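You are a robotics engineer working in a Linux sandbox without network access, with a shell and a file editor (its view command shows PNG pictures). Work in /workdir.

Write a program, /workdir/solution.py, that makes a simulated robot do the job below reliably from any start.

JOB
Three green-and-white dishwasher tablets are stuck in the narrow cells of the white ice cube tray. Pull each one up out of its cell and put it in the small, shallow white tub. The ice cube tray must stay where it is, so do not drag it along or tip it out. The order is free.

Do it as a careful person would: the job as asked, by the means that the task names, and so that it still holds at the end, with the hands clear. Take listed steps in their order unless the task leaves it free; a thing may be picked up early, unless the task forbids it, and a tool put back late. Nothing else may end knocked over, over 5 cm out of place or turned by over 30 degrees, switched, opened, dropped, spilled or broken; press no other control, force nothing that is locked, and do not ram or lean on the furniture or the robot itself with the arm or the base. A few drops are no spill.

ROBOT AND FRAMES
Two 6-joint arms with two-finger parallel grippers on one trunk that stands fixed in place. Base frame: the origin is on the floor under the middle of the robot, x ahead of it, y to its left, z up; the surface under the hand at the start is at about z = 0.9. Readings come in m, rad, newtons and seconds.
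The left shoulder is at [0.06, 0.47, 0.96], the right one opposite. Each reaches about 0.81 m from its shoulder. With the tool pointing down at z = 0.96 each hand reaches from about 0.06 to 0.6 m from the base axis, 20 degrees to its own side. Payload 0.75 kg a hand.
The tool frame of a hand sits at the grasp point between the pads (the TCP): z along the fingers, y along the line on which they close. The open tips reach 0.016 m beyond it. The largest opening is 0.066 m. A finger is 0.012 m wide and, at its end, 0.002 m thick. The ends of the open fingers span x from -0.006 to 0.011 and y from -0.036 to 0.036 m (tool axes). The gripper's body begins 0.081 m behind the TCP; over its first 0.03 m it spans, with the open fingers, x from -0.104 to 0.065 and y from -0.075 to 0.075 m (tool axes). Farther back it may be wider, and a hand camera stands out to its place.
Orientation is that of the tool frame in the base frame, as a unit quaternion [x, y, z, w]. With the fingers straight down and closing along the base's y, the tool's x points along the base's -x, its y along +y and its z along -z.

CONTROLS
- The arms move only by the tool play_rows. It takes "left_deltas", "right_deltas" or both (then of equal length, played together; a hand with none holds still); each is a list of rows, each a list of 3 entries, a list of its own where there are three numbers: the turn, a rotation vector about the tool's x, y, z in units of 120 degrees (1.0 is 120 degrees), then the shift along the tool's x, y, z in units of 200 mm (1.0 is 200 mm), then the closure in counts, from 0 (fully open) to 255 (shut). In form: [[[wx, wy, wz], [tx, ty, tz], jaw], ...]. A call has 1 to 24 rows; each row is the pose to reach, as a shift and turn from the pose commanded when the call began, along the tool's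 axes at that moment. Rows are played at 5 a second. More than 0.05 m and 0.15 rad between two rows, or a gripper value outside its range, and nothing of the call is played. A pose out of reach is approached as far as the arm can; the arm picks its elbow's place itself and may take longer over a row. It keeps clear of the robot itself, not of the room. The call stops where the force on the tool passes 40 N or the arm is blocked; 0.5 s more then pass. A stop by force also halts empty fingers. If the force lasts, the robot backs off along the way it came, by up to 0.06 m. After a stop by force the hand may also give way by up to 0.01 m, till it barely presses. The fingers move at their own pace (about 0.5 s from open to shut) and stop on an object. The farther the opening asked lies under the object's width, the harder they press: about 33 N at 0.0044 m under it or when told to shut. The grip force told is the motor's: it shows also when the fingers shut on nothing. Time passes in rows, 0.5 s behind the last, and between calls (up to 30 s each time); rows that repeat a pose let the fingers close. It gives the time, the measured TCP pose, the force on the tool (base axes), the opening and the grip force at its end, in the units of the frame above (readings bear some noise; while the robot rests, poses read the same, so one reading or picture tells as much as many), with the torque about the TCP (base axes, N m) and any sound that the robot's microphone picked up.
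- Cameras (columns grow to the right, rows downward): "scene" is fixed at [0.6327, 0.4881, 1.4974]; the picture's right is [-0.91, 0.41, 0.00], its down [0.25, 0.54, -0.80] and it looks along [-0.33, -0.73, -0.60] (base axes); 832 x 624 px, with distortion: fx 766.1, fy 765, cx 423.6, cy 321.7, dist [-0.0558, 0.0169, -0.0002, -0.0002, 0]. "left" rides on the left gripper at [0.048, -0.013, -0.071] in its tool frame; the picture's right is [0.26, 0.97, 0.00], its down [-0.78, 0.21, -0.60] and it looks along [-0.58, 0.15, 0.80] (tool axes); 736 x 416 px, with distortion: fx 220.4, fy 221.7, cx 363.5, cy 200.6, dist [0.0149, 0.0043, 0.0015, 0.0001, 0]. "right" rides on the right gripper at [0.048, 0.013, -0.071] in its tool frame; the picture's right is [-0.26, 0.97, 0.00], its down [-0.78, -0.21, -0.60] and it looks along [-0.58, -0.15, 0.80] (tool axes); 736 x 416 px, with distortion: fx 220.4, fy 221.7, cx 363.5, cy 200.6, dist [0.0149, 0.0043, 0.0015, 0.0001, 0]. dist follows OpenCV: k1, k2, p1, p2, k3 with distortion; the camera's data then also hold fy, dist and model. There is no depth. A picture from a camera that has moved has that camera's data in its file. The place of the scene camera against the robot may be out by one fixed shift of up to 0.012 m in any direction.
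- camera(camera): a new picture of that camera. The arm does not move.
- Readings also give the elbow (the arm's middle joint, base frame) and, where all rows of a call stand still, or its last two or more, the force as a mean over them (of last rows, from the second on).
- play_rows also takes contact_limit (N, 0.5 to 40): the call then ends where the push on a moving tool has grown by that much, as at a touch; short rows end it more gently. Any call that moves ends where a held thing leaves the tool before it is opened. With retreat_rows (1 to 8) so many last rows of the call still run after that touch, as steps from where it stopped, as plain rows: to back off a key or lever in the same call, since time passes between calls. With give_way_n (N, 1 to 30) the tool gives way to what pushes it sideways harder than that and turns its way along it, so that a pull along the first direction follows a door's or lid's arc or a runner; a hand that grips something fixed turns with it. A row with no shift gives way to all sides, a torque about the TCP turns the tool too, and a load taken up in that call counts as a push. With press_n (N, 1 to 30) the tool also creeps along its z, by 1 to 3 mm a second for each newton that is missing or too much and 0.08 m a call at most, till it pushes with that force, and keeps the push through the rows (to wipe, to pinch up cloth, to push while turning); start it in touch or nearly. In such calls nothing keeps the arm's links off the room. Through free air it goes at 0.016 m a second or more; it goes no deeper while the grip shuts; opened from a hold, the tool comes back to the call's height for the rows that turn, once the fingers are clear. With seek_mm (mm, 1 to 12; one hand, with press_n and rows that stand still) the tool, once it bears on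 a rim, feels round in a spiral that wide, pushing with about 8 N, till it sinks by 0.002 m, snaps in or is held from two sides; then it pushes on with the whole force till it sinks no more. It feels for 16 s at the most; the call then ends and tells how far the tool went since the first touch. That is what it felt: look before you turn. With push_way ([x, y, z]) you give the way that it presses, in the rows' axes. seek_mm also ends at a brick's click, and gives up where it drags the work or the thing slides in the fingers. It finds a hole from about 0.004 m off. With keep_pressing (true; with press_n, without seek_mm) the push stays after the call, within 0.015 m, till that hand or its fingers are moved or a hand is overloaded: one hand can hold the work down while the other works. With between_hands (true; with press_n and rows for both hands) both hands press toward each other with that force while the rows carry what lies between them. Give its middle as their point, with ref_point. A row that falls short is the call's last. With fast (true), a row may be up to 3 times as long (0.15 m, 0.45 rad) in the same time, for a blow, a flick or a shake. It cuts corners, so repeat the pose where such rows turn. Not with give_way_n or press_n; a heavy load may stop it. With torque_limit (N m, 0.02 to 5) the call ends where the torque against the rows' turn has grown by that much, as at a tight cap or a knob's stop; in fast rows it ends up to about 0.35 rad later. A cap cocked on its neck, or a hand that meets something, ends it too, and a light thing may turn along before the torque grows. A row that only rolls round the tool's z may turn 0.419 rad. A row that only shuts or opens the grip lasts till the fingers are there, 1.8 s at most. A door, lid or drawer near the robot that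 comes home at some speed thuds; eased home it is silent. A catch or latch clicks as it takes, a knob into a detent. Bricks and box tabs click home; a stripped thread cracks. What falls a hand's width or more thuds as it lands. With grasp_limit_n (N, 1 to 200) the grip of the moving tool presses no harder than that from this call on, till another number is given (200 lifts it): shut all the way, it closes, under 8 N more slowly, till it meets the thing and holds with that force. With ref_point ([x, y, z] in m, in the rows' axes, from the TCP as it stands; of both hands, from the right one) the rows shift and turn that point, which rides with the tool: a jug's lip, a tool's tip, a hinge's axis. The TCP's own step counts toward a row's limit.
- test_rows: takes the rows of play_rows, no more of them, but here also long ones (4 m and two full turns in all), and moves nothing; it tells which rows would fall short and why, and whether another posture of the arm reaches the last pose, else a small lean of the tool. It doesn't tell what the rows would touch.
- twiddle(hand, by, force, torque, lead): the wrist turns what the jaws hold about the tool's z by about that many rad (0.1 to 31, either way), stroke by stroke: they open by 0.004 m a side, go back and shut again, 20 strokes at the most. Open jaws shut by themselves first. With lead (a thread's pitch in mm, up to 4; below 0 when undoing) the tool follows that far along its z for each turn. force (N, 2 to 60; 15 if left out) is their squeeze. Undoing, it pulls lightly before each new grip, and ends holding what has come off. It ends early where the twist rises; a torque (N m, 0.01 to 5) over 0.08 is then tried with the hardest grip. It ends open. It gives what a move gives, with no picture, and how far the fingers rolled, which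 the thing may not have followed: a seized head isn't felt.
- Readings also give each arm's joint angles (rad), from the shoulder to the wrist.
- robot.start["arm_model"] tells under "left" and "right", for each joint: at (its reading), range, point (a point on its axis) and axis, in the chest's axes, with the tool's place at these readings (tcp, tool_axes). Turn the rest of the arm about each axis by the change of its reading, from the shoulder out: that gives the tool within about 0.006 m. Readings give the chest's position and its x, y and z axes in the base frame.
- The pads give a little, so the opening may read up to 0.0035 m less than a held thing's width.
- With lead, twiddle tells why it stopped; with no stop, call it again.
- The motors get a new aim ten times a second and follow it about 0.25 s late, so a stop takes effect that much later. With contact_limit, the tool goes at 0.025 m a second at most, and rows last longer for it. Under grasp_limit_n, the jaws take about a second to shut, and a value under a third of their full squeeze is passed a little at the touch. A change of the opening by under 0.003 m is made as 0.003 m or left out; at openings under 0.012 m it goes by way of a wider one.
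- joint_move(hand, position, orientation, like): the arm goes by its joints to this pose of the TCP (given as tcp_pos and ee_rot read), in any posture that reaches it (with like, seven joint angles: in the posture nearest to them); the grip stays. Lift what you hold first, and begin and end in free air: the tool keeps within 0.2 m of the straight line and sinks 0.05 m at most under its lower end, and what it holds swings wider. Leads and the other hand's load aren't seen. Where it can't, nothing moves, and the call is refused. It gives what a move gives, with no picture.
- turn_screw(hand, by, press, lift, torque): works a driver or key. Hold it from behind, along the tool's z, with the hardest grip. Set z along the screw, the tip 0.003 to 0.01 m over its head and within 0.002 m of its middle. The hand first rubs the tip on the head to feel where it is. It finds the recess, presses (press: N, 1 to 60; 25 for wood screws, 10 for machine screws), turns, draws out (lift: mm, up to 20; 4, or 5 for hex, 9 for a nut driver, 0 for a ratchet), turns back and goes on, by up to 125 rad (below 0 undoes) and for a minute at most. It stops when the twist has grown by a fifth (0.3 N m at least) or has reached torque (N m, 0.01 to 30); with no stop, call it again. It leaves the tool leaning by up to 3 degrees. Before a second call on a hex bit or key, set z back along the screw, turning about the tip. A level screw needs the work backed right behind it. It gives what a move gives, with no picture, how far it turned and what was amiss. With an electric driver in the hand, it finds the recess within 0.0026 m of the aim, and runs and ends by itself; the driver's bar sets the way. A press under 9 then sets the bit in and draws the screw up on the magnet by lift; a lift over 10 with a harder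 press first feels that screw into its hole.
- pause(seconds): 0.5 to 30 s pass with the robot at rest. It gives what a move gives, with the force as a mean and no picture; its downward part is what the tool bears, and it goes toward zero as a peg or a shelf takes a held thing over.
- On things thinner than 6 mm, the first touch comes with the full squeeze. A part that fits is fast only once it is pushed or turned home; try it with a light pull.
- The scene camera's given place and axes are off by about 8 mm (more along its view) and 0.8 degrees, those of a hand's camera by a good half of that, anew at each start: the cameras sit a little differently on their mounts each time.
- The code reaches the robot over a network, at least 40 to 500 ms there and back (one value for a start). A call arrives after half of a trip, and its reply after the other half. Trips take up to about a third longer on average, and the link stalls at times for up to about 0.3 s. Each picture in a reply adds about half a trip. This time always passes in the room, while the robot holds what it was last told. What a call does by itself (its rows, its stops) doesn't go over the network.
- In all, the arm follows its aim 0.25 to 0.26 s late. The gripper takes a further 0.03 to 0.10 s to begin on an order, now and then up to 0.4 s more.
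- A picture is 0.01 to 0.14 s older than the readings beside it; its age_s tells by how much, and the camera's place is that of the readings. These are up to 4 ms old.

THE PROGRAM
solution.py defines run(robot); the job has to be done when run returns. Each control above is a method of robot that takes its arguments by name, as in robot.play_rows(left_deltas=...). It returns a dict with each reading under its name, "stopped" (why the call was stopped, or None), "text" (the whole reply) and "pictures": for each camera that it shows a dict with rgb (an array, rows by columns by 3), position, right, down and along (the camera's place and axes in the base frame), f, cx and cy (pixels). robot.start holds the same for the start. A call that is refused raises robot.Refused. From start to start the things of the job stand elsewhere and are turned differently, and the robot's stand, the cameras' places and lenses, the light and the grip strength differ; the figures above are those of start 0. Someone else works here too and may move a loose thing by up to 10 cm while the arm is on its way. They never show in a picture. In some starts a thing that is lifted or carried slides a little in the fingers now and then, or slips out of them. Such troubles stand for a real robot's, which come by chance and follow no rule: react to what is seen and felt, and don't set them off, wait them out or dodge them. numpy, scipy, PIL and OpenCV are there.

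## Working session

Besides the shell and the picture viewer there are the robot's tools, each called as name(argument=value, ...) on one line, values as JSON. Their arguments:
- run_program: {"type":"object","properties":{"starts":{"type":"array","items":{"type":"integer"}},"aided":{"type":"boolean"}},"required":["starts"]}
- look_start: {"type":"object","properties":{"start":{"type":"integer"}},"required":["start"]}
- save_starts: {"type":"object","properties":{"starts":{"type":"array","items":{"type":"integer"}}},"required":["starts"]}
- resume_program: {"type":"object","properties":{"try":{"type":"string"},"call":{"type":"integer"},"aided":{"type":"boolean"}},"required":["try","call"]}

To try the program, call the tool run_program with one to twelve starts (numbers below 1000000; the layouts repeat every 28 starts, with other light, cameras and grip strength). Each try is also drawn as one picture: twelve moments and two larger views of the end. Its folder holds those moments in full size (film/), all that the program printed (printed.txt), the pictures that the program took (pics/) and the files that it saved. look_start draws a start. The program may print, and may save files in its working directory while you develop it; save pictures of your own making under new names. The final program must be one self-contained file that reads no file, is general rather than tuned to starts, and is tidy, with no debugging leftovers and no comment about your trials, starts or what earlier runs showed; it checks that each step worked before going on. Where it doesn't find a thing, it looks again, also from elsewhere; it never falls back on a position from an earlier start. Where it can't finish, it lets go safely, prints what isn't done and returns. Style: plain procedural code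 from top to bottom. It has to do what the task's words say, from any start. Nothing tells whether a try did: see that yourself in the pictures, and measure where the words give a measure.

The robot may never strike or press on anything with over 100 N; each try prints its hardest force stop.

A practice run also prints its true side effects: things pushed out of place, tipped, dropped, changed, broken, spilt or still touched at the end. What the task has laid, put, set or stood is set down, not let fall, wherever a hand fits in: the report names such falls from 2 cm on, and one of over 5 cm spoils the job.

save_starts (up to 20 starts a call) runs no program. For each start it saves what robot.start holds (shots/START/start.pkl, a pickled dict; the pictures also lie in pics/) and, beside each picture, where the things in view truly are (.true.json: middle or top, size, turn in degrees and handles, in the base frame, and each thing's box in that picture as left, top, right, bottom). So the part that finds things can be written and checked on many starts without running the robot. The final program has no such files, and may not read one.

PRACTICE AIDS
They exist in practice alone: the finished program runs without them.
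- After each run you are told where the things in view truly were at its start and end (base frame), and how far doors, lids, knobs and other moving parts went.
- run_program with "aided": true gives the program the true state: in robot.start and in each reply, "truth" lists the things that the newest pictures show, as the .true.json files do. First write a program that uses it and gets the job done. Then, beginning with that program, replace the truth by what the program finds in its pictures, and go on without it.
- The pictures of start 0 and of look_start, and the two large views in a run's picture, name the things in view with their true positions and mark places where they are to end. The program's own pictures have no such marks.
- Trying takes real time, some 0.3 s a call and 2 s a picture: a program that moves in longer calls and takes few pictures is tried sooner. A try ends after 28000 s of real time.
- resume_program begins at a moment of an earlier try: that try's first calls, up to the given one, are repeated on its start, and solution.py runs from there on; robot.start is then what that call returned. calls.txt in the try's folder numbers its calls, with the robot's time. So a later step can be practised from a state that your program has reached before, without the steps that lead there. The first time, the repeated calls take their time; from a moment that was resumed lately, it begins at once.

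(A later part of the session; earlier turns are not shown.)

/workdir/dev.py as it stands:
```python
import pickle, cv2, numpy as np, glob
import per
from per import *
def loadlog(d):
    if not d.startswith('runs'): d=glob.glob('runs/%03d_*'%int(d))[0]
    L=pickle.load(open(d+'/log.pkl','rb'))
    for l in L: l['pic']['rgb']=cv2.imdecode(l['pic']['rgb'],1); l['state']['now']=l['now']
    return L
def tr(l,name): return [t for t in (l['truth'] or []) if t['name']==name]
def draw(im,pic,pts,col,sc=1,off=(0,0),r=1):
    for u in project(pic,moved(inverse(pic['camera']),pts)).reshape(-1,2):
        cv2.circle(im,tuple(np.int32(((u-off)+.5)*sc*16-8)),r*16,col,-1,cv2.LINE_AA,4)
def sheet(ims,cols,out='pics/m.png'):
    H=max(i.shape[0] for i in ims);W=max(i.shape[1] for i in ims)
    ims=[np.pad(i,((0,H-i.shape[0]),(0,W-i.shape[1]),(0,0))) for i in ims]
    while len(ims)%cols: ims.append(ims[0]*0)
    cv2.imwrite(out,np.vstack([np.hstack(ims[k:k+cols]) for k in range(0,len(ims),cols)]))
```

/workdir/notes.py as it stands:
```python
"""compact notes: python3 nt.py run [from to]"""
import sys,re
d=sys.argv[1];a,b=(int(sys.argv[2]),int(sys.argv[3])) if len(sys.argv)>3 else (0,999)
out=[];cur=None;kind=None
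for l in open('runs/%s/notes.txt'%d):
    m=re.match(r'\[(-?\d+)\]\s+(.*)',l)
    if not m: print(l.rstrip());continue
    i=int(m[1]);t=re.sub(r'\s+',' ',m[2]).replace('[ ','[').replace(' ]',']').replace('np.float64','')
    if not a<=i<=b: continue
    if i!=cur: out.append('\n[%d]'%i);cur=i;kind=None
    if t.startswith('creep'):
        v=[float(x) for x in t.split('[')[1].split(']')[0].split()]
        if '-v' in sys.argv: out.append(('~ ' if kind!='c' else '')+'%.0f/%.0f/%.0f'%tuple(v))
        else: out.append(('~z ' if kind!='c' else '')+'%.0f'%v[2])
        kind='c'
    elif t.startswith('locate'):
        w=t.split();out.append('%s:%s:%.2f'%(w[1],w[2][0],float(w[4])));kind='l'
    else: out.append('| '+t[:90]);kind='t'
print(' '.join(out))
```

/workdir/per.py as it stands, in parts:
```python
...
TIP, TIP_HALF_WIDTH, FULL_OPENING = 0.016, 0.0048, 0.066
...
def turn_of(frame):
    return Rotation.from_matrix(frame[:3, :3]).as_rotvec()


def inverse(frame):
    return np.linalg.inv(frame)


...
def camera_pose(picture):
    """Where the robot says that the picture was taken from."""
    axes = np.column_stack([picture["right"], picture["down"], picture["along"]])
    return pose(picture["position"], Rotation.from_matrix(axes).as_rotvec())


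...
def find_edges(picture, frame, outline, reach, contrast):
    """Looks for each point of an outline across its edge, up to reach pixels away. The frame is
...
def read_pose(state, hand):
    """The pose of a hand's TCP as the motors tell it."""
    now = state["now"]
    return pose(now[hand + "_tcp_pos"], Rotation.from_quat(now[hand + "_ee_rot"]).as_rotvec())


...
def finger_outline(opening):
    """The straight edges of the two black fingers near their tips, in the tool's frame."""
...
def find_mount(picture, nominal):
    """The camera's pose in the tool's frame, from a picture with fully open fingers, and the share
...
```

View /workdir/pics/m.png

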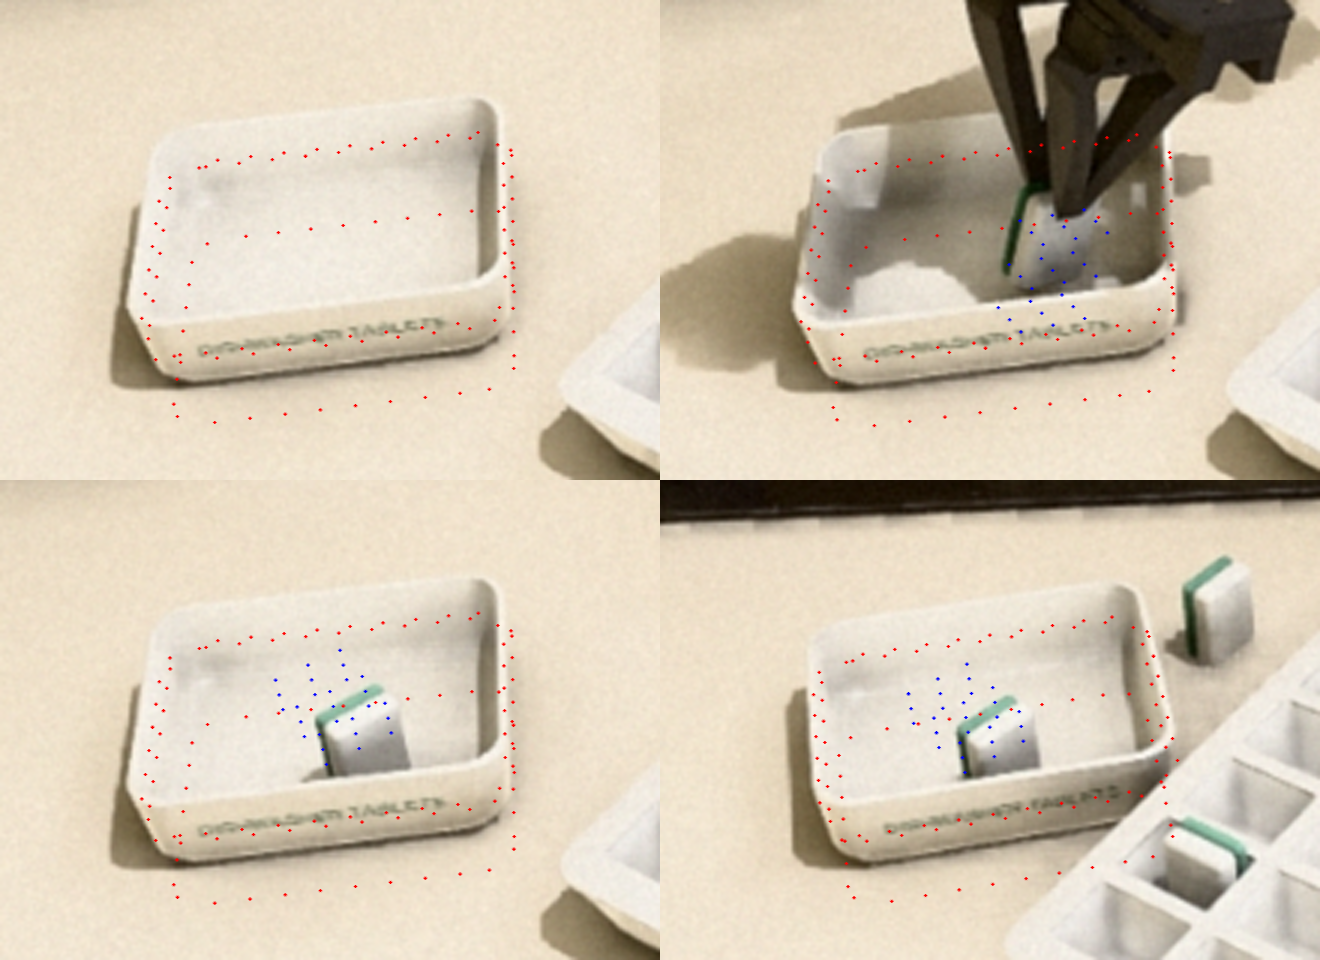

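```bash
cd /workdir && python3 notes.py 011_start10 5 48 | cut -c1-330 | sed 's/~z[-0-9 ]*/~ /'; python3 notes.py 011_start13 0 32 | cut -c1-200| sed 's/~z[-0-9 ]*/~ /'
```

```text
[5] | lift [1.2 0.7 17.] 0.93 [0.5 -0.4 -0.3] ~ 
[6] tub:l:0.54 tub:l:0.54 
[7] tub:s:0.62 tub:s:0.62 tub:s:0.62 
[8] tub:l:0.60 tub:l:0.60 | release 30 [7. 12.6 635.2 9.2] 
[9] tub:l:0.76 tub:l:0.76 tub:l:0.76 | line [-7.8 -2.8 63.1] 3.36 ~ 
[10] tub:s:0.53 tub:s:0.53 tub:s:0.53 
[11] tub:l:0.64 tub:l:0.64 tub:l:0.64 | still [-1.4 -0.8 0.5] ~ 
[12] tub:l:0.67 tub:l:0.67 | counted 1 1 
[13] tray:s:1.04 tub:s:0.82 | survey scene [True, True] 2 1 | attempt 1 left [383.3 -14.1 922.] [(0.93), (0.88), (0.93), (1.19)] 
[14] tray:l:0.94 | close 0 [-13.1 -20.7 68.6] 8.44 0.026 
[15] tray:l:0.87 | close 1 [3. 2.8 36.3] 0.788 0.026 ~ 
[16] tray:l:0.84 | close 2 [0.6 1.1 12.2] 1.5 0.026 ~ 
[17] tray:l:0.81 | close 3 [0.4 0.6 -1.7] 1.67 0.026 ~ 
[18] tray:l:0.81 | close 4 [0.8 0.9 -0.8] 2.06 0.026 | shut 0.0255 18.6 ~ 
[19] | lift [1.3 1.1 16.3] 0.765 [-0.1 0.4 -0.2] ~ 
[20] tub:l:0.53 tub:l:0.53 
[21] tub:s:0.67 tub:s:0.67 tub:s:0.67 
[22] tub:l:0.81 | release 39 [7. 12.5 40.8 11.] 
[23] tub:l:0.58 tub:l:0.58 tub:l:0.58 | line [6.5 0.9 60.6] 1.14 ~ 
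[24] tub:s:0.71 tub:s:0.71 tub:s:0.71 | still [2.7 -1. -5.1] ~ 
[25] tub:l:0.55 tub:l:0.70 | counted 2 2 
[26] tray:s:1.06 tub:s:0.83 | survey scene [True, True] 1 2 | attempt 2 right [403.1 -79.8 922.] [(0.98), (1.11)] | mount right 0.926 
[27] tray:r:0.99 | close 0 [-3.2 6.7 66.2] 4.14 0.015 
[28] tray:r:0.99 | close 1 [0.5 0.7 17.] 1.67 0.015 ~ 
[29] tray:r:0.91 | close 2 [-0.2 -0.4 0.6] 1.74 0.015 | shut 0.0142 17 ~ 
[30] | lift [0.9 1. 16.4] 0.941 [-0.1 -0.4 0.1] ~ 
[31] tub:r:0.58 tub:r:0.58 | release 48 [7. 14.9 19.3 8.4] 
[32] tub:r:0.55 tub:r:0.74 tub:r:0.74 | line [-2.6 5.7 38.8] 1.02 ~ 
[33] tub:r:0.71 tub:r:0.71 | release 48 [7. 14.9 19.2 8.4] 
[34] tub:r:0.85 | line [-2.5 7.2 65.3] 2.83 ~ | release 9 [7. 12.9 122.5 26.7] ~z 39 35 35 32 32 28 24 20 17 16 14 9 7 4 2 -1 -12 -12 -8 -3 -2 -1 
[35] tray:s:1.08 tub:s:0.19 tub:s:0.73 | survey scene [True, True] 1 2 | attempt 3 right [518.1 -165.6 907.5] [(0.51), (2.29)] 
[36] tray:r:0.90 tub:r:0.80 | close 0 [-23.5 -40.9 105.3] 2.61 0.015 
[37] | close 1 [-1.3 7.3 63.] 2.02 0.015 ~ 
[38] | close 2 [-2.7 -0.6 25.] 2.77 0.015 ~ 
[39] tray:s:1.07 tub:s:0.83 | survey scene [True, True] 1 2 | attempt 4 right [519.1 -160.5 907.5] [0.5, (2.28)] 
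[40] tray:r:0.58 tub:r:0.82 | close 0 [-16.2 -39.8 78.8] 3.54 0.015 
[41] | close 1 [-4. 7.4 62.3] 4.89 0.015 ~ 
[42] | close 2 [0.6 -0.9 25.1] 4.4 0.015 ~ 
[43] tray:s:1.08 tub:s:0.83 | survey scene [True, True] 1 2 | attempt 5 right [517.5 -160.8 907.5] [0.5, (2.29)] 
[44] tray:r:0.56 tub:r:0.84 | close 0 [-11.3 -36.6 79.8] 2.55 0.015 
[45] | close 1 [-4.6 6.6 53.] 5.22 0.015 ~ 
[46] | close 2 [0.8 -2. 26.8] 5.51 0.015 ~ 
[47] tray:s:1.08 tub:s:0.83 | survey scene [True, True] 1 2 | attempt 6 right [517.1 -162.1 907.5] [0.5, (2.29)] 
[48] tray:r:0.58 tub:r:0.86 | close 0 [-14.2 -39.1 79.3] 2.59 0.015

[0] tray:s:0.98 tub:s:0.83 | survey scene [True, True] 3 0 | attempt 0 right [339.3 -36.6 922.] [(0.69), 0.6, 0.5, 0.6, 0.5, (0.69)] | mount right 0.222 
[1] tray:r:0.89 | mount right 0.444 | mount right 0.444 | mount right 0.444 | mount right 0.444 | EXPO [93.2, 87.5, 86.9, 89.6] 
[2] tray:r:1.01 | mount right 0.333 | mount right 0.333 | mount right 0.333 | mount right 0.333 | EXPO [83.1, 82.8, 94.0, 90.4] 
[3] tray:r:1.02 | mount right 0.444 
[4] tray:r:0.99 | mount right 0 
[5] tray:r:1.05 
[6] tray:s:1.09 tub:s:0.94 | survey scene [True, True] 3 0 | attempt 1 right [338.7 -56.7 922.] [(0.61), 0.6, 0.5, (0.61), 0.5, (0.77)] | mount right 0.259 
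[7] tray:r:1.00 | mount right 0.222 
[8] tray:r:1.00 | mount right 0.333 
[9] tray:r:1.01 | mount right 0.407 
[10] tray:r:0.97 | mount right 0 
[11] tray:r:1.04 
[12] tray:s:1.09 tub:s:0.94 | survey scene [True, True] 3 0 | attempt 2 right [339.2 -56.4 922.] [(0.61), 0.6, 0.5, (0.61), 0.5, (0.77)] | mount right 0.259 
[13] tray:r:1.01 | mount right 0.222 
[14] tray:r:1.00 | mount right 0.333 
[15] tray:r:1.01 | mount right 0.37 
[16] tray:r:0.98 | mount right 0 
[17] tray:r:1.04 
[18] tray:s:1.09 tub:s:0.95 | survey scene [True, True] 3 0 | attempt 3 right [339. -56.4 922.] [(0.61), 0.6, 0.5, (0.61), 0.5, (0.77)] | mount right 0.259 
[19] tray:r:1.01 | mount right 0.222 
[20] tray:r:1.00 | mount right 0.333 
[21] tray:r:1.01 | mount right 0.407 
[22] tray:r:0.98 | mount right 0 
[23] tray:r:1.03 
[24] tray:s:1.09 tub:s:0.94 | survey scene [True, True] 3 0 | attempt 4 right [339.1 -56.2 922.] [(0.61), 0.6, 0.5, (0.61), 0.5, (0.77)] | mount right 0.259 
[25] tray:r:1.01 | mount right 0.222 
[26] tray:r:1.01 | mount right 0.333 
[27] tray:r:1.02 | mount right 0.519 
[28] tray:r:0.99 | close 0 [-0.2 -4.2 80.6] 28.2 0.015 
[29] tray:r:1.00 | close 1 [0.7 -1.2 47.6] 0.836 0.015 ~ 
[30] tray:r:1.01 | close 2 [0.4 0.1 14.3] 0.482 0.015 ~ 
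[31] tray:r:0.97 | close 3 [-0.3 -0.4 -1.1] 0.452 0.015 | shut 0.014 17.6 ~ 
[32] | lift [-1.8 0.7 17.7] 0.987 [-1. -0.9 -0.9] ~ 
```

```bash
cd /workdir && cat > mt.py <<'EOF'
from dev import *
import sys
L=loadlog('runs/'+sys.argv[1]);ims=[]
for i in map(int,sys.argv[2:]):
    l=L[i];p=l['pic'];h=l['cam'];nom=inverse(read_pose(l['state'],h))@camera_pose(p)
    m,s=find_mount(p,nom);print(i,s,(1000*(m-nom)[:3,3]),np.degrees(turn_of(inverse(nom)@m)))
    o=np.array([230,110]);im=cv2.resize(np.uint8(255*(p['rgb'][110:310,230:510,::-1]/255.)**.6),None,fx=2.6,fy=2.6,interpolation=cv2.INTER_CUBIC)
    out=finger_outline(FULL_OPENING);px,ac,sh,w,shown=find_edges(p,inverse(m),out,2,.12)
    for u,a,b in zip(px,sh,w): cv2.circle(im,tuple(np.int32((u-o+.5)*2.6)),1,(0,255,0) if b>.9 and abs(a)<.7 else (0,0,255) if b<=.9 else (255,0,0),-1)
    ims.append(im)
sheet(ims,2)
EOF
python3 mt.py 011_start13 1 2 4 28
```

```text
1 0.2222222222222222 [ 1.3  3.  -5.5] [-0.   0.   0.1]
2 0.4444444444444444 [ 0.1  2.9 -6.4] [-0.   0.   0.1]
4 0.4444444444444444 [ 1.1  2.5 -5.1] [0.  0.  0.2]
28 0.5185185185185185 [ 1.1  2.3 -5.6] [0.  0.  0.1]
```

View /workdir/pics/m.png

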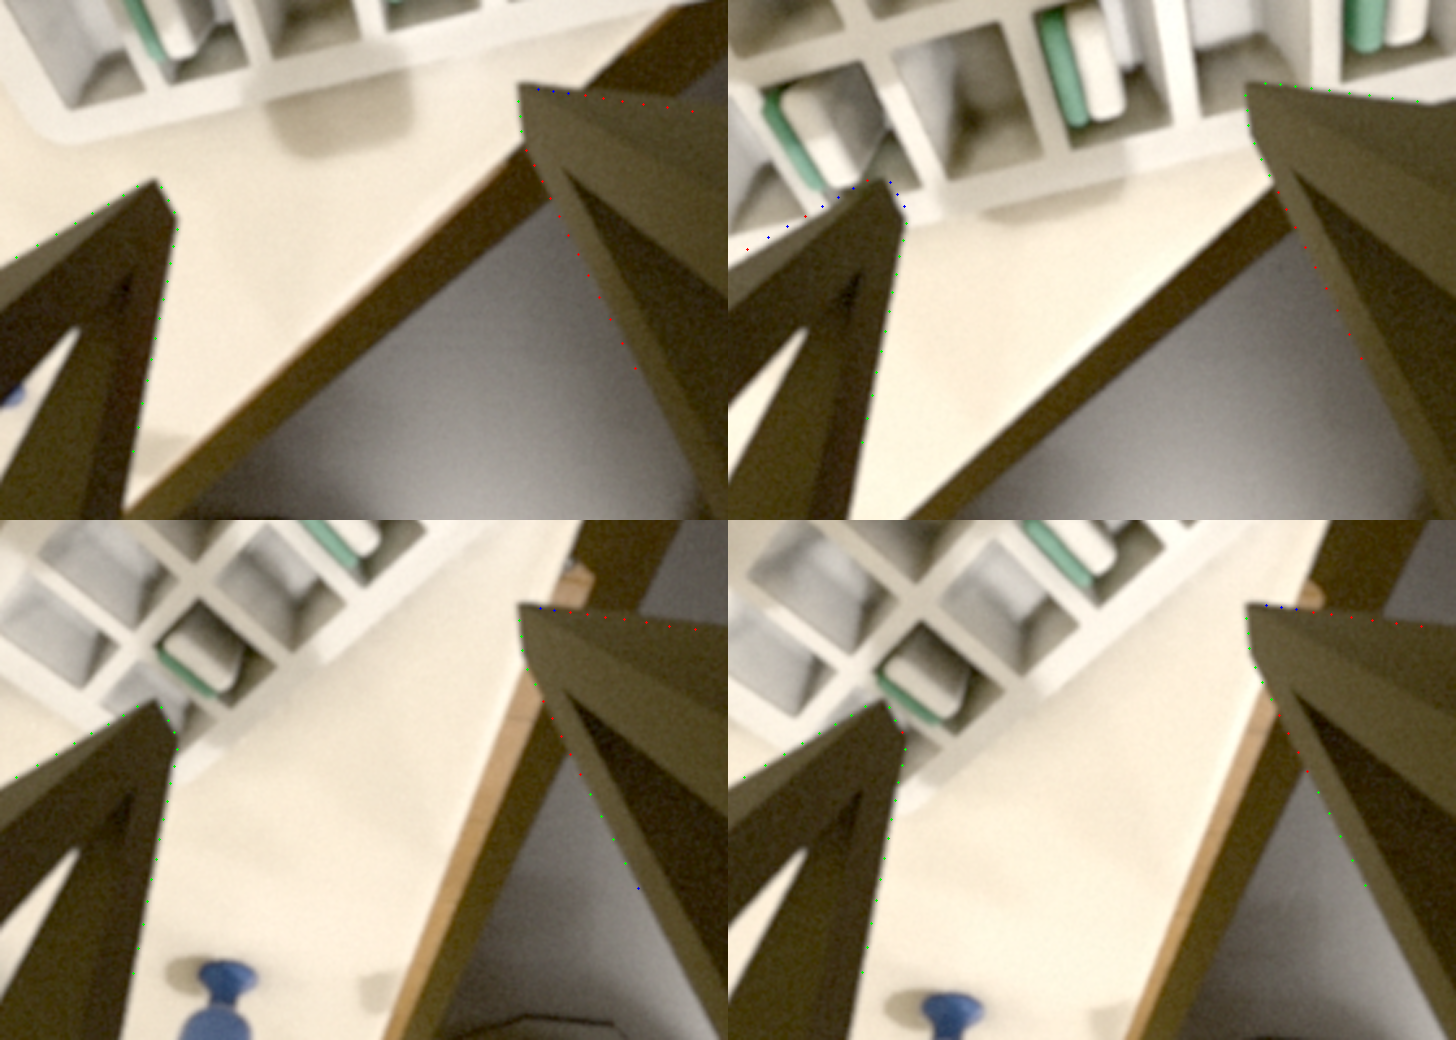

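```bash
cd /workdir && cat build.sh && wc -l src/*.py && cat src/a_head.py src/b_geom.py src/c_outline.py
```

```text
#!/bin/bash
cd /workdir; cat src/{a_head,b_geom,c_outline,d_search,e_motion,f_fingers,g_tablets,h_look,i_pick,j_place,z_debug}.py > solution.py; cp solution.py per.py; python3 -c "import per"
   37 src/a_head.py
   77 src/b_geom.py
   92 src/c_outline.py
   70 src/d_search.py
  111 src/e_motion.py
   33 src/f_fingers.py
  103 src/g_tablets.py
  120 src/h_look.py
  155 src/i_pick.py
  162 src/j_place.py
   39 src/z_debug.py
  999 total
"""Pull three dishwasher tablets out of an ice cube tray and set them down in a tub.

The arms' readings are off by several degrees, so all close work is steered by the hand's
camera: its place on the hand is found from the fingers, and the hand's place against the
tray or the tub from their outlines. Poses are 4 x 4 matrices, lengths metres.
"""
import cv2
import numpy as np
from scipy.spatial.transform import Rotation

# The things. The frames of the tray and the tub lie in their top faces, x along their length.
COUNTER, FLOOR, TRAY_TOP, TUB_TOP = 0.9, 0.904, 0.932, 0.935
TRAY_HALF, CELL_HALF, CELL_PITCH, CELL_ROW = (0.135, 0.0525), (0.0143, 0.0189), 0.0352, 0.0223
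CELLS = np.array([(i * CELL_PITCH, j * CELL_ROW, 0) for i in range(-3, 4) for j in (-1, 1)])
TUB_HALF, TUB_WALL, TUB_CORNER, TUB_TAPER = (0.0625, 0.05), 0.003, 0.015, 0.0042
TABLETS, TABLET_HALF, GREEN_FROM = 3, np.array([0.0075, 0.013, 0.018]), 0.002  # green where x is larger
TABLET_POINTS = TABLET_HALF * np.stack(np.meshgrid(*[(-1, 0, 1)] * 3), -1).reshape(-1, 3)
ON_COUNTER, IN_TUB, ON_TRAY = -3, -2, -1  # the zones; those of the cells are their numbers
WORK_MIDDLE, WORK_RADIUS = (0.47, 0.0), 0.33
GRID = 0.002

# The robot. TIP and WRIST are places along the tool's z.
SIDES = {"right": -1, "left": 1}
SHOULDERS = {hand: np.array([0.06, 0.47 * side, 0.96]) for hand, side in SIDES.items()}
WRIST, WRIST_REACH, EASY_REACH = -0.2, 0.595, 0.582
TIP, TIP_HALF_WIDTH, FULL_OPENING = 0.016, 0.0048, 0.066
MOUNT_SHARE, STRIDE, BACKLASH = 0.45, 0.003, 0.018

# The handling.
GRIP_FORCE, ATTEMPTS = 20, 9
OPEN_BY, RELEASE_BY = 0.014, 0.012  # how much wider than the tablet the fingers open
TIP_GAP, RELEASE_GAP, CARRY_HEIGHT = 0.002, 0.007, 0.992
LEANS = np.radians(np.arange(0, 58, 1.5))
LOOKOUTS = [("scene", None, None, None)] + [
    (hand, (x, y * side, z), (1, -turn * side), lean) for hand, side in SIDES.items()
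    for x, y, z, turn, lean in ((0.28, 0.1, 1.07, 0.3, 0.0), (0.42, 0.08, 1.04, 0.5, 0.2), (0.32, -0.02, 1.05, 0.9, 0.1))]
UP = np.array([0.0, 0.0, 1.0])


# ---------------------------------------------------------------- geometry

def pose(place=(0, 0, 0), turn=(0, 0, 0)):
    """The pose with this place and this rotation vector."""
    frame = np.eye(4)
    frame[:3, :3] = Rotation.from_rotvec(turn).as_matrix()
    frame[:3, 3] = place
    return frame


def turn_of(frame):
    return Rotation.from_matrix(frame[:3, :3]).as_rotvec()


def inverse(frame):
    return np.linalg.inv(frame)


def moved(frame, points):
    return np.asarray(points) @ frame[:3, :3].T + frame[:3, 3]


def length(vector):
    return np.linalg.norm(vector, axis=-1)


def distance(frame, other):
    return length(frame[:3, 3] - other[:3, 3])


def unit(vector):
    return vector / np.maximum(length(vector), 1e-12)[..., None]


def room_in(frame, half, corner, points):
    """How far points lie inside a level rectangle with round corners (below 0: outside)."""
    over = np.abs(moved(inverse(frame), points)[..., :2]) - half + corner
    return corner - length(np.maximum(over, 0)) - np.minimum(over.max(-1), 0)


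def camera_pose(picture):
    """Where the robot says that the picture was taken from."""
    axes = np.column_stack([picture["right"], picture["down"], picture["along"]])
    return pose(picture["position"], Rotation.from_matrix(axes).as_rotvec())


def project(picture, points):
    """Pixels of points in the camera's frame; those out of the lens's field land far outside."""
    depth = np.maximum(points[..., 2], 1e-6)
    x, y = np.clip(points[..., 0] / depth, -2.5, 2.5), np.clip(points[..., 1] / depth, -2.5, 2.5)
    k1, k2, p1, p2, k3 = picture.get("dist", np.zeros(5))
    r = x * x + y * y
    radial = 1 + r * (k1 + r * (k2 + r * k3))
    u = x * radial + 2 * p1 * x * y + p2 * (r + 2 * x * x)
    v = y * radial + 2 * p2 * x * y + p1 * (r + 2 * y * y)
    return np.stack([picture["f"] * u + picture["cx"], picture.get("fy", picture["f"]) * v + picture["cy"]], -1)


def in_view(picture, pixels):
    rows, columns = picture["rgb"].shape[:2]
    return (pixels > 2).all(-1) & (pixels < (columns - 3, rows - 3)).all(-1)


def sample(image, pixels):
    grid = pixels.reshape(len(pixels), -1, 2).astype(np.float32)
    values = cv2.remap(image, grid, None, cv2.INTER_LINEAR, borderMode=cv2.BORDER_REPLICATE)
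    return values.reshape(pixels.shape[:-1] + image.shape[2:])


def brightness(picture):
    """Brightness in blue, less some red: so white plastic stands out best from a cream counter."""
    if "brightness" not in picture:
        grey = np.maximum(picture["rgb"].astype(np.float32) @ np.float32([-0.25, 0.15, 1.1]), 0)
        picture["brightness"] = cv2.GaussianBlur(grey, (0, 0), 0.6)
    return picture["brightness"]


# ---------------------------------------------------------------- outlines

PLAIN, FAINT, FOOT = range(3)  # kinds of edges; either side of a faint one may be the brighter


def line_edge(start, end, bright, kind=PLAIN):
    """Rows of an outline along a straight edge: point, tangent, the way to its bright side, kind."""
    start, end = np.array(start, float), np.array(end, float)
    points = np.linspace(start, end, int(length(end - start) / 0.004) + 2)
    return np.column_stack([points, np.tile([*unit(end - start), *bright, kind], (len(points), 1))])


def box_edges(middle, half, corner, outward, kind=PLAIN):
    """The sides of a level rectangle without its corners, bright outside (1) or inside (-1)."""
    x, y = half
    sides = []
    for s in (-1, 1):
        sides.append(line_edge((s * x, corner - y, 0), (s * x, y - corner, 0), (s * outward, 0, 0), kind))
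        sides.append(line_edge((corner - x, s * y, 0), (x - corner, s * y, 0), (0, s * outward, 0), kind))
    rows = np.vstack(sides)
    rows[:, :3] += middle
    return rows


def tub_edges(inset, outward, level=0.0, kind=PLAIN):
    """An edge that runs all round the tub, with its round corners."""
    rows = [box_edges((0, 0, level), np.subtract(TUB_HALF, inset), TUB_CORNER - inset, outward, kind)]
    for angle in np.radians(np.arange(11.25, 360, 22.5)):
        way = np.array([np.cos(angle), np.sin(angle), 0])
        centre = np.sign(way) * (TUB_HALF[0] - TUB_CORNER, TUB_HALF[1] - TUB_CORNER, 0) + level * UP
        rows.append([[*(centre + (TUB_CORNER - inset) * way), -way[1], way[0], 0, *(outward * way), kind]])
    return np.vstack(rows)


TRAY_OUTLINE = np.vstack([box_edges(cell, CELL_HALF, 0.003, 1) for cell in CELLS]
                         + [box_edges((0, 0, 0), TRAY_HALF, 0.012, -1, FAINT)])
TUB_OUTLINE = np.vstack([tub_edges(0, -1), tub_edges(TUB_WALL, 1), tub_edges(TUB_TAPER, -1, COUNTER - TUB_TOP, FOOT)])


def find_edges(picture, frame, outline, reach, contrast):
    """Looks for each point of an outline across its edge, up to reach pixels away. The frame is
    given in the camera's. Returns the pixels expected, the normals, the shifts found, their
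    weights (0: no edge), and which points are shown: in the picture, clear of the black robot and,
    if they lie at a foot, on the camera's side."""
    points = moved(frame, outline[:, :3])
    pixels = project(picture, points)
    along = unit(project(picture, points + 1e-4 * outline[:, 3:6] @ frame[:3, :3].T) - pixels)
    across = along[:, ::-1] * (1, -1)
    to_bright = project(picture, points + 1e-4 * outline[:, 6:9] @ frame[:3, :3].T) - pixels
    across *= np.sign((across * to_bright).sum(1))[:, None]

    steps = np.arange(-reach - 1, reach + 1.01, 0.5)
    line = pixels[:, None] + steps[:, None] * across[:, None]
    profile = np.mean([sample(brightness(picture), line + k * along[:, None]) for k in (-1.5, -0.5, 0.5, 1.5)], 0)
    rise = (profile[:, 2:] - profile[:, :-2]) / (profile.max(1, keepdims=True) + 20)
    rise = np.where(outline[:, 9:] == FAINT, np.abs(rise), rise)
    before, here, after, steps = rise[:, :-2], rise[:, 1:-1], rise[:, 2:], steps[2:-2]
    merit = np.clip(here / contrast, 0, 3) * np.exp(-0.5 * (steps / reach) ** 2) * (here > before) * (here >= after)
    best = np.arange(len(outline)), merit.argmax(1)
    bend = np.minimum(before[best] - 2 * here[best] + after[best], -1e-6)
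    shifts = steps[best[1]] + np.clip(0.25 * (before[best] - after[best]) / bend, -0.25, 0.25)
    facing = (outline[:, 9] != FOOT) | ((unit(points) * (outline[:, 6:9] @ frame[:3, :3].T)).sum(1) > 0.2)
    shown = in_view(picture, pixels) & facing & (profile.max(1) > 55)
    weights = np.clip(here[best] / contrast, 0, 1) * (merit[best] > 0.15) * shown
    return pixels, across, shifts, weights, shown


def fit_outline(picture, guess, outline, spread, reaches, contrast):
    """Refines a frame (in the camera's) till its outline lies on the picture's edges. The spread
    tells how far the guess may be off: three turns, three shifts. Returns the frame, the share
    of the points shown that lie on an edge, and the share of all points that are shown."""
    frame, spread = guess, np.array(spread)
    nudges = [pose(change[3:], change[:3]) for change in 1e-5 * np.eye(6)]
    for reach in reaches:
        pixels, across, shifts, weights, _ = find_edges(picture, frame, outline, reach, contrast)
        found = pixels + across * shifts[:, None]
        weights = weights * np.where(outline[:, 9] == FAINT, 0.3, 1)
        for _ in range(3):
            now = project(picture, moved(frame, outline[:, :3]))
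            misses = ((found - now) * across).sum(1)
            slopes = np.column_stack([((project(picture, moved(frame @ nudge, outline[:, :3])) - now) * across).sum(1)
                                      for nudge in nudges]) / 1e-5
            trust = weights / (1 + (misses / (0.5 * reach)) ** 2) ** 2 / reach ** 2
            drift = inverse(guess) @ frame
            change = np.linalg.solve(slopes.T @ (slopes * trust[:, None]) + np.diag(spread ** -2.0),
                                     slopes.T @ (trust * misses) - np.r_[turn_of(drift), drift[:3, 3]] / spread ** 2)
            frame = frame @ pose(change[3:], change[:3])
    _, _, shifts, weights, shown = find_edges(picture, frame, outline, 2, contrast)
    on_edge = (weights > 0.3) & (np.abs(shifts) < 1.0)
    return frame, on_edge.sum() / max(shown.sum(), 1), shown.mean()
```

```bash
cd /workdir && cat src/d_search.py src/e_motion.py src/f_fingers.py
```

```text
# ---------------------------------------------------------------- finding the tray and the tub

def level_grid(middle, radius, height, step):
    """A square of points at one height, x along its columns and y along its rows."""
    steps = np.arange(-round(radius / step), round(radius / step) + 1) * step
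    x, y = np.meshgrid(middle[0] + steps, middle[1] + steps)
    return np.dstack([x, y, np.full_like(x, height)])


def top_view(picture, image, grid):
    """An image that belongs to the picture, as it falls on the points of a grid."""
    pixels = project(picture, moved(inverse(picture["camera"]), grid))
    return sample(image, pixels) * in_view(picture, pixels)


def shifted(image, x, y):
    """A top view read this far off along x and y."""
    return np.roll(image, (-round(y / GRID), -round(x / GRID)), (0, 1))


def side_scores(evidence, half_length):
    """Evidence for an edge along the columns, as its mean over a side's length, with some slack."""
    mean = cv2.blur(evidence, (1, 2 * round(half_length / GRID) + 1))
    return cv2.dilate(mean, np.ones((1, 3), np.uint8))


def tray_scores(view):
    """How well each place of a top view fits the middle of a tray that lies along its rows."""
    cell = 0
    for image, (half, other), back in ((view, CELL_HALF, np.asarray), (view.T, CELL_HALF[::-1], np.transpose)):
        rise = np.tanh(cv2.Sobel(image, cv2.CV_32F, 1, 0) / 0.25)
        cell = cell + back(shifted(side_scores(rise, other), half, 0) + shifted(side_scores(-rise, other), -half, 0))
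    return sum(shifted(cell, x, y) for x, y, _ in CELLS) / (4 * len(CELLS))


def tub_scores(view):
    """The same for the tub, whose rim shows as a thin bright line."""
    sides = []
    for image, (half, other), back in ((view, TUB_HALF, np.asarray), (view.T, TUB_HALF[::-1], np.transpose)):
        image = cv2.blur(image, (1, 5))
        over = image - shifted(image, 2 * GRID, 0), image - shifted(image, -2 * GRID, 0)
        ridge = side_scores(np.tanh(np.maximum(np.minimum(*over) + 0.1 * np.maximum(*over), 0) / 0.03), other - 0.008)
        sides += [back(shifted(ridge, s * (half - TUB_WALL / 2), 0)) for s in (-1, 1)]
    return np.mean(np.sqrt(np.maximum(sides, 0)), 0)


def candidates(picture, scores, height, middle, radius, tray=None):
    """The likeliest level poses at this height, around this middle and, if given, beside this tray."""
    grid = level_grid(middle, radius + TRAY_HALF[0], height, GRID)
    view, size = top_view(picture, np.log(brightness(picture) + 20), grid), len(grid)
    offsets = grid - grid[size // 2, size // 2]
    allowed = np.float32(length(offsets) < radius)
    if tray is not None:
        allowed *= room_in(tray, TRAY_HALF, 0, grid) < -0.035
    found = []
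    for degrees in range(0, 180, 3):
        turn = cv2.getRotationMatrix2D((size // 2, size // 2), degrees, 1)
        score = scores(cv2.warpAffine(view, turn, (size, size))) * cv2.warpAffine(allowed, turn, (size, size))
        frame = pose(grid[size // 2, size // 2], np.radians(degrees) * UP)
        for _ in range(3):
            _, best, _, (column, row) = cv2.minMaxLoc(score)
            found.append((best, frame @ pose(offsets[row, column])))
            cv2.circle(score, (column, row), round(0.02 / GRID), 0, -1)
    kept = []
    for _, frame in sorted(found, key=lambda entry: -entry[0]):
        if not any(distance(frame, other) < 0.02 and abs(frame[:3, 0] @ other[:3, 0]) > 0.97 for other in kept):
            kept.append(frame)
    return kept[:8]


# ---------------------------------------------------------------- moving

def tool_pose(tip, forward, lean=0.0):
    """The TCP's pose with the fingertips at this point, the camera looking along the level
    direction forward, and the fingers leaning that way from the vertical."""
    upright = pose(tip, np.arctan2(forward[1], forward[0]) * UP) @ pose(turn=(0, np.pi - lean, 0))
    return upright @ pose((0, 0, -TIP))


def tip_of(frame):
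    return moved(frame, (0, 0, TIP))


def corrected(frame, error):
    """A pose of the TCP raised and tilted at the fingertips; an error is such a shift and turn."""
    return pose(tip_of(frame) + error[:3], error[3:]) @ pose(-tip_of(frame)) @ frame


def read_pose(state, hand):
    """The pose of a hand's TCP as the motors tell it."""
    now = state["now"]
    return pose(now[hand + "_tcp_pos"], Rotation.from_quat(now[hand + "_ee_rot"]).as_rotvec())


def true_pose(state, hand):
    """The same, less the error that the hand's camera has shown."""
    return corrected(read_pose(state, hand), state["error"][hand])


def arm_span(state, hand, frame):
    """From the shoulder to the wrist, with the TCP at this pose."""
    return moved(corrected(frame, -state["error"][hand]), (0, 0, WRIST)) - SHOULDERS[hand]


def within_reach(state, hand, frame):
    """The pose, drawn back on the level toward the shoulder if it is out of reach."""
    span = arm_span(state, hand, frame)
    excess = length(span[:2]) - np.sqrt(WRIST_REACH ** 2 - span[2] ** 2)
    return pose(-max(excess, 0) * unit(span * (1, 1, 0))) @ frame


def move(state, hand, goals, opening=None, step=0.03, rest=1, **limits):
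    """Takes a hand through these poses in straight lines. False if it was stopped."""
    if opening is not None:
        state["jaw"][hand] = round(255 * (1 - min(opening / FULL_OPENING, 1)))
    path = [read_pose(state, hand)]
    for goal in goals:
        start, end = path[-1], corrected(goal, -state["error"][hand])
        shift, turn = end[:3, 3] - start[:3, 3], turn_of(inverse(start) @ end)
        count = int(max(length(shift) / step, length(turn) / min(5 * step, 0.14))) + 1
        path += [pose(k / count * shift) @ start @ pose(turn=k / count * turn) for k in range(1, count + 1)]
    path += [path[-1]] * rest
    for first in range(0, len(path) - 1, 24):
        changes = [inverse(path[first]) @ frame for frame in path[first + 1:first + 25]]
        rows = [[(turn_of(change) / np.radians(120)).tolist(), (change[:3, 3] / 0.2).tolist(), state["jaw"][hand]]
                for change in changes]
        state["now"] = state["robot"].play_rows(**{hand + "_deltas": rows}, **limits)
        if state["now"]["stopped"]:
            return False
    return True


def creep(state, hand, goal):
    """Takes the fingertips straight to a point nearby, in short steps, each aimed from where the last
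    one ended. The joint that lifts the upper arm sticks too much for this, so it is left as it is and
    the hand tilts a little. False if something holds the hand back."""
    way, asked = goal - tip_of(true_pose(state, hand)), 0
    while True:
        frame, rest = read_pose(state, hand), goal - tip_of(true_pose(state, hand))
        left = rest @ unit(way)
        note("   creep", -1000 * rest, state["now"][hand + "_wrist_force"], state["now"][hand + "_joint angles"][1:4:2])
        if left < 0.0008:
            return True
        if asked + left > length(way) + BACKLASH:
            return False
        asked += min(left, STRIDE)
        wrist = moved(frame, (0, 0, WRIST))
        pitch = unit(np.cross(UP, wrist - SHOULDERS[hand]))
        joints = (wrist, pitch), (np.array(state["now"][hand + "_elbow"]), pitch), (SHOULDERS[hand], UP)
        effects = np.column_stack([np.cross(axis, tip_of(frame) - point) for point, axis in joints])
        turns = np.linalg.solve(effects, min(left, STRIDE) * unit(way) + 0.7 * (rest - left * unit(way)))
        for (point, axis), turn in zip(joints, turns):
            frame = pose(point, turn * axis) @ pose(-point) @ frame
        if not move(state, hand, [corrected(frame, state["error"][hand])], rest=0):
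            return False


def creep_up(state, hand, rise):
    return creep(state, hand, tip_of(true_pose(state, hand)) + rise * UP)


def rise_to(state, hand, height, step=0.01):
    """Takes the fingertips straight up to this height, if they are below it."""
    here = true_pose(state, hand)
    lift = height - tip_of(here)[2]
    return lift < 0.005 or move(state, hand, [within_reach(state, hand, pose(lift * UP) @ here)], step=step, rest=0)


def park(state, hand):
    """Takes an empty hand back in front of the chest, clear of the other and of the view."""
    home = tool_pose((0.13, 0.22 * SIDES[hand], 1.09), (0.3, -SIDES[hand]))
    if distance(true_pose(state, hand), home) > 0.03:
        rise_to(state, hand, CARRY_HEIGHT)
        move(state, hand, [home], opening=FULL_OPENING, step=0.04, rest=0)


def holds(state, hand):
    """Whether the shut fingers are kept apart by something."""
    return state["jaw"][hand] == 255 and state["now"][hand + "_gripper_width"] > 0.008


# ---------------------------------------------------------------- the hand's camera against its fingers

def finger_outline(opening):
    """The straight edges of the two black fingers near their tips, in the tool's frame."""
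    edges = []
    for s in (-1, 1):
        near = np.array([TIP_HALF_WIDTH, s * opening / 2, TIP])
        far = near * (-1, 1, 1)
        outer = near + (0, s * 0.0021, 0)
        far_edge, outer_edge = np.array([-0.364, s * 0.102, -1]), np.array([0.202, s * 0.434, -1])
        end = line_edge(0.8 * near + 0.2 * far, 0.2 * near + 0.8 * far, (0, 0, 1))
        edges += [end, end,
                  line_edge(far + 0.002 * far_edge, far + 0.04 * far_edge, (0, -s, 0)),
                  line_edge(outer + 0.002 * outer_edge, outer + 0.028 * outer_edge, (1, 0, 0.3))]
    return np.vstack(edges)


def find_mount(picture, nominal):
    """The camera's pose in the tool's frame, from a picture with fully open fingers, and the share
    of its outline that the worse finger shows."""
    outline, guess = finger_outline(FULL_OPENING), inverse(nominal)
    across = find_edges(picture, guess, outline, 2, 0.12)[1]
    image = np.minimum(cv2.GaussianBlur(brightness(picture), (0, 0), 1.5), 130)
    steps = np.arange(-0.015, 0.0151, 0.001)
    shifts = np.stack(np.meshgrid(steps, steps, steps), -1).reshape(-1, 1, 3)
    pixels = project(picture, moved(guess, outline[:, :3] + shifts))
    merit = (sample(image, pixels + 2 * across) - sample(image, pixels - 2 * across)).mean(1)
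    tool = fit_outline(picture, guess @ pose(shifts[merit.argmax(), 0]), outline, [0.005] * 6, (6, 4, 3, 2, 1), 0.12)[0]
    _, _, misses, weights, _ = find_edges(picture, tool, outline, 2, 0.12)
    seen = (weights > 0.9) & (np.abs(misses) < 0.7)
    return inverse(tool), min(finger.mean() for finger in np.split(seen, 2))
```

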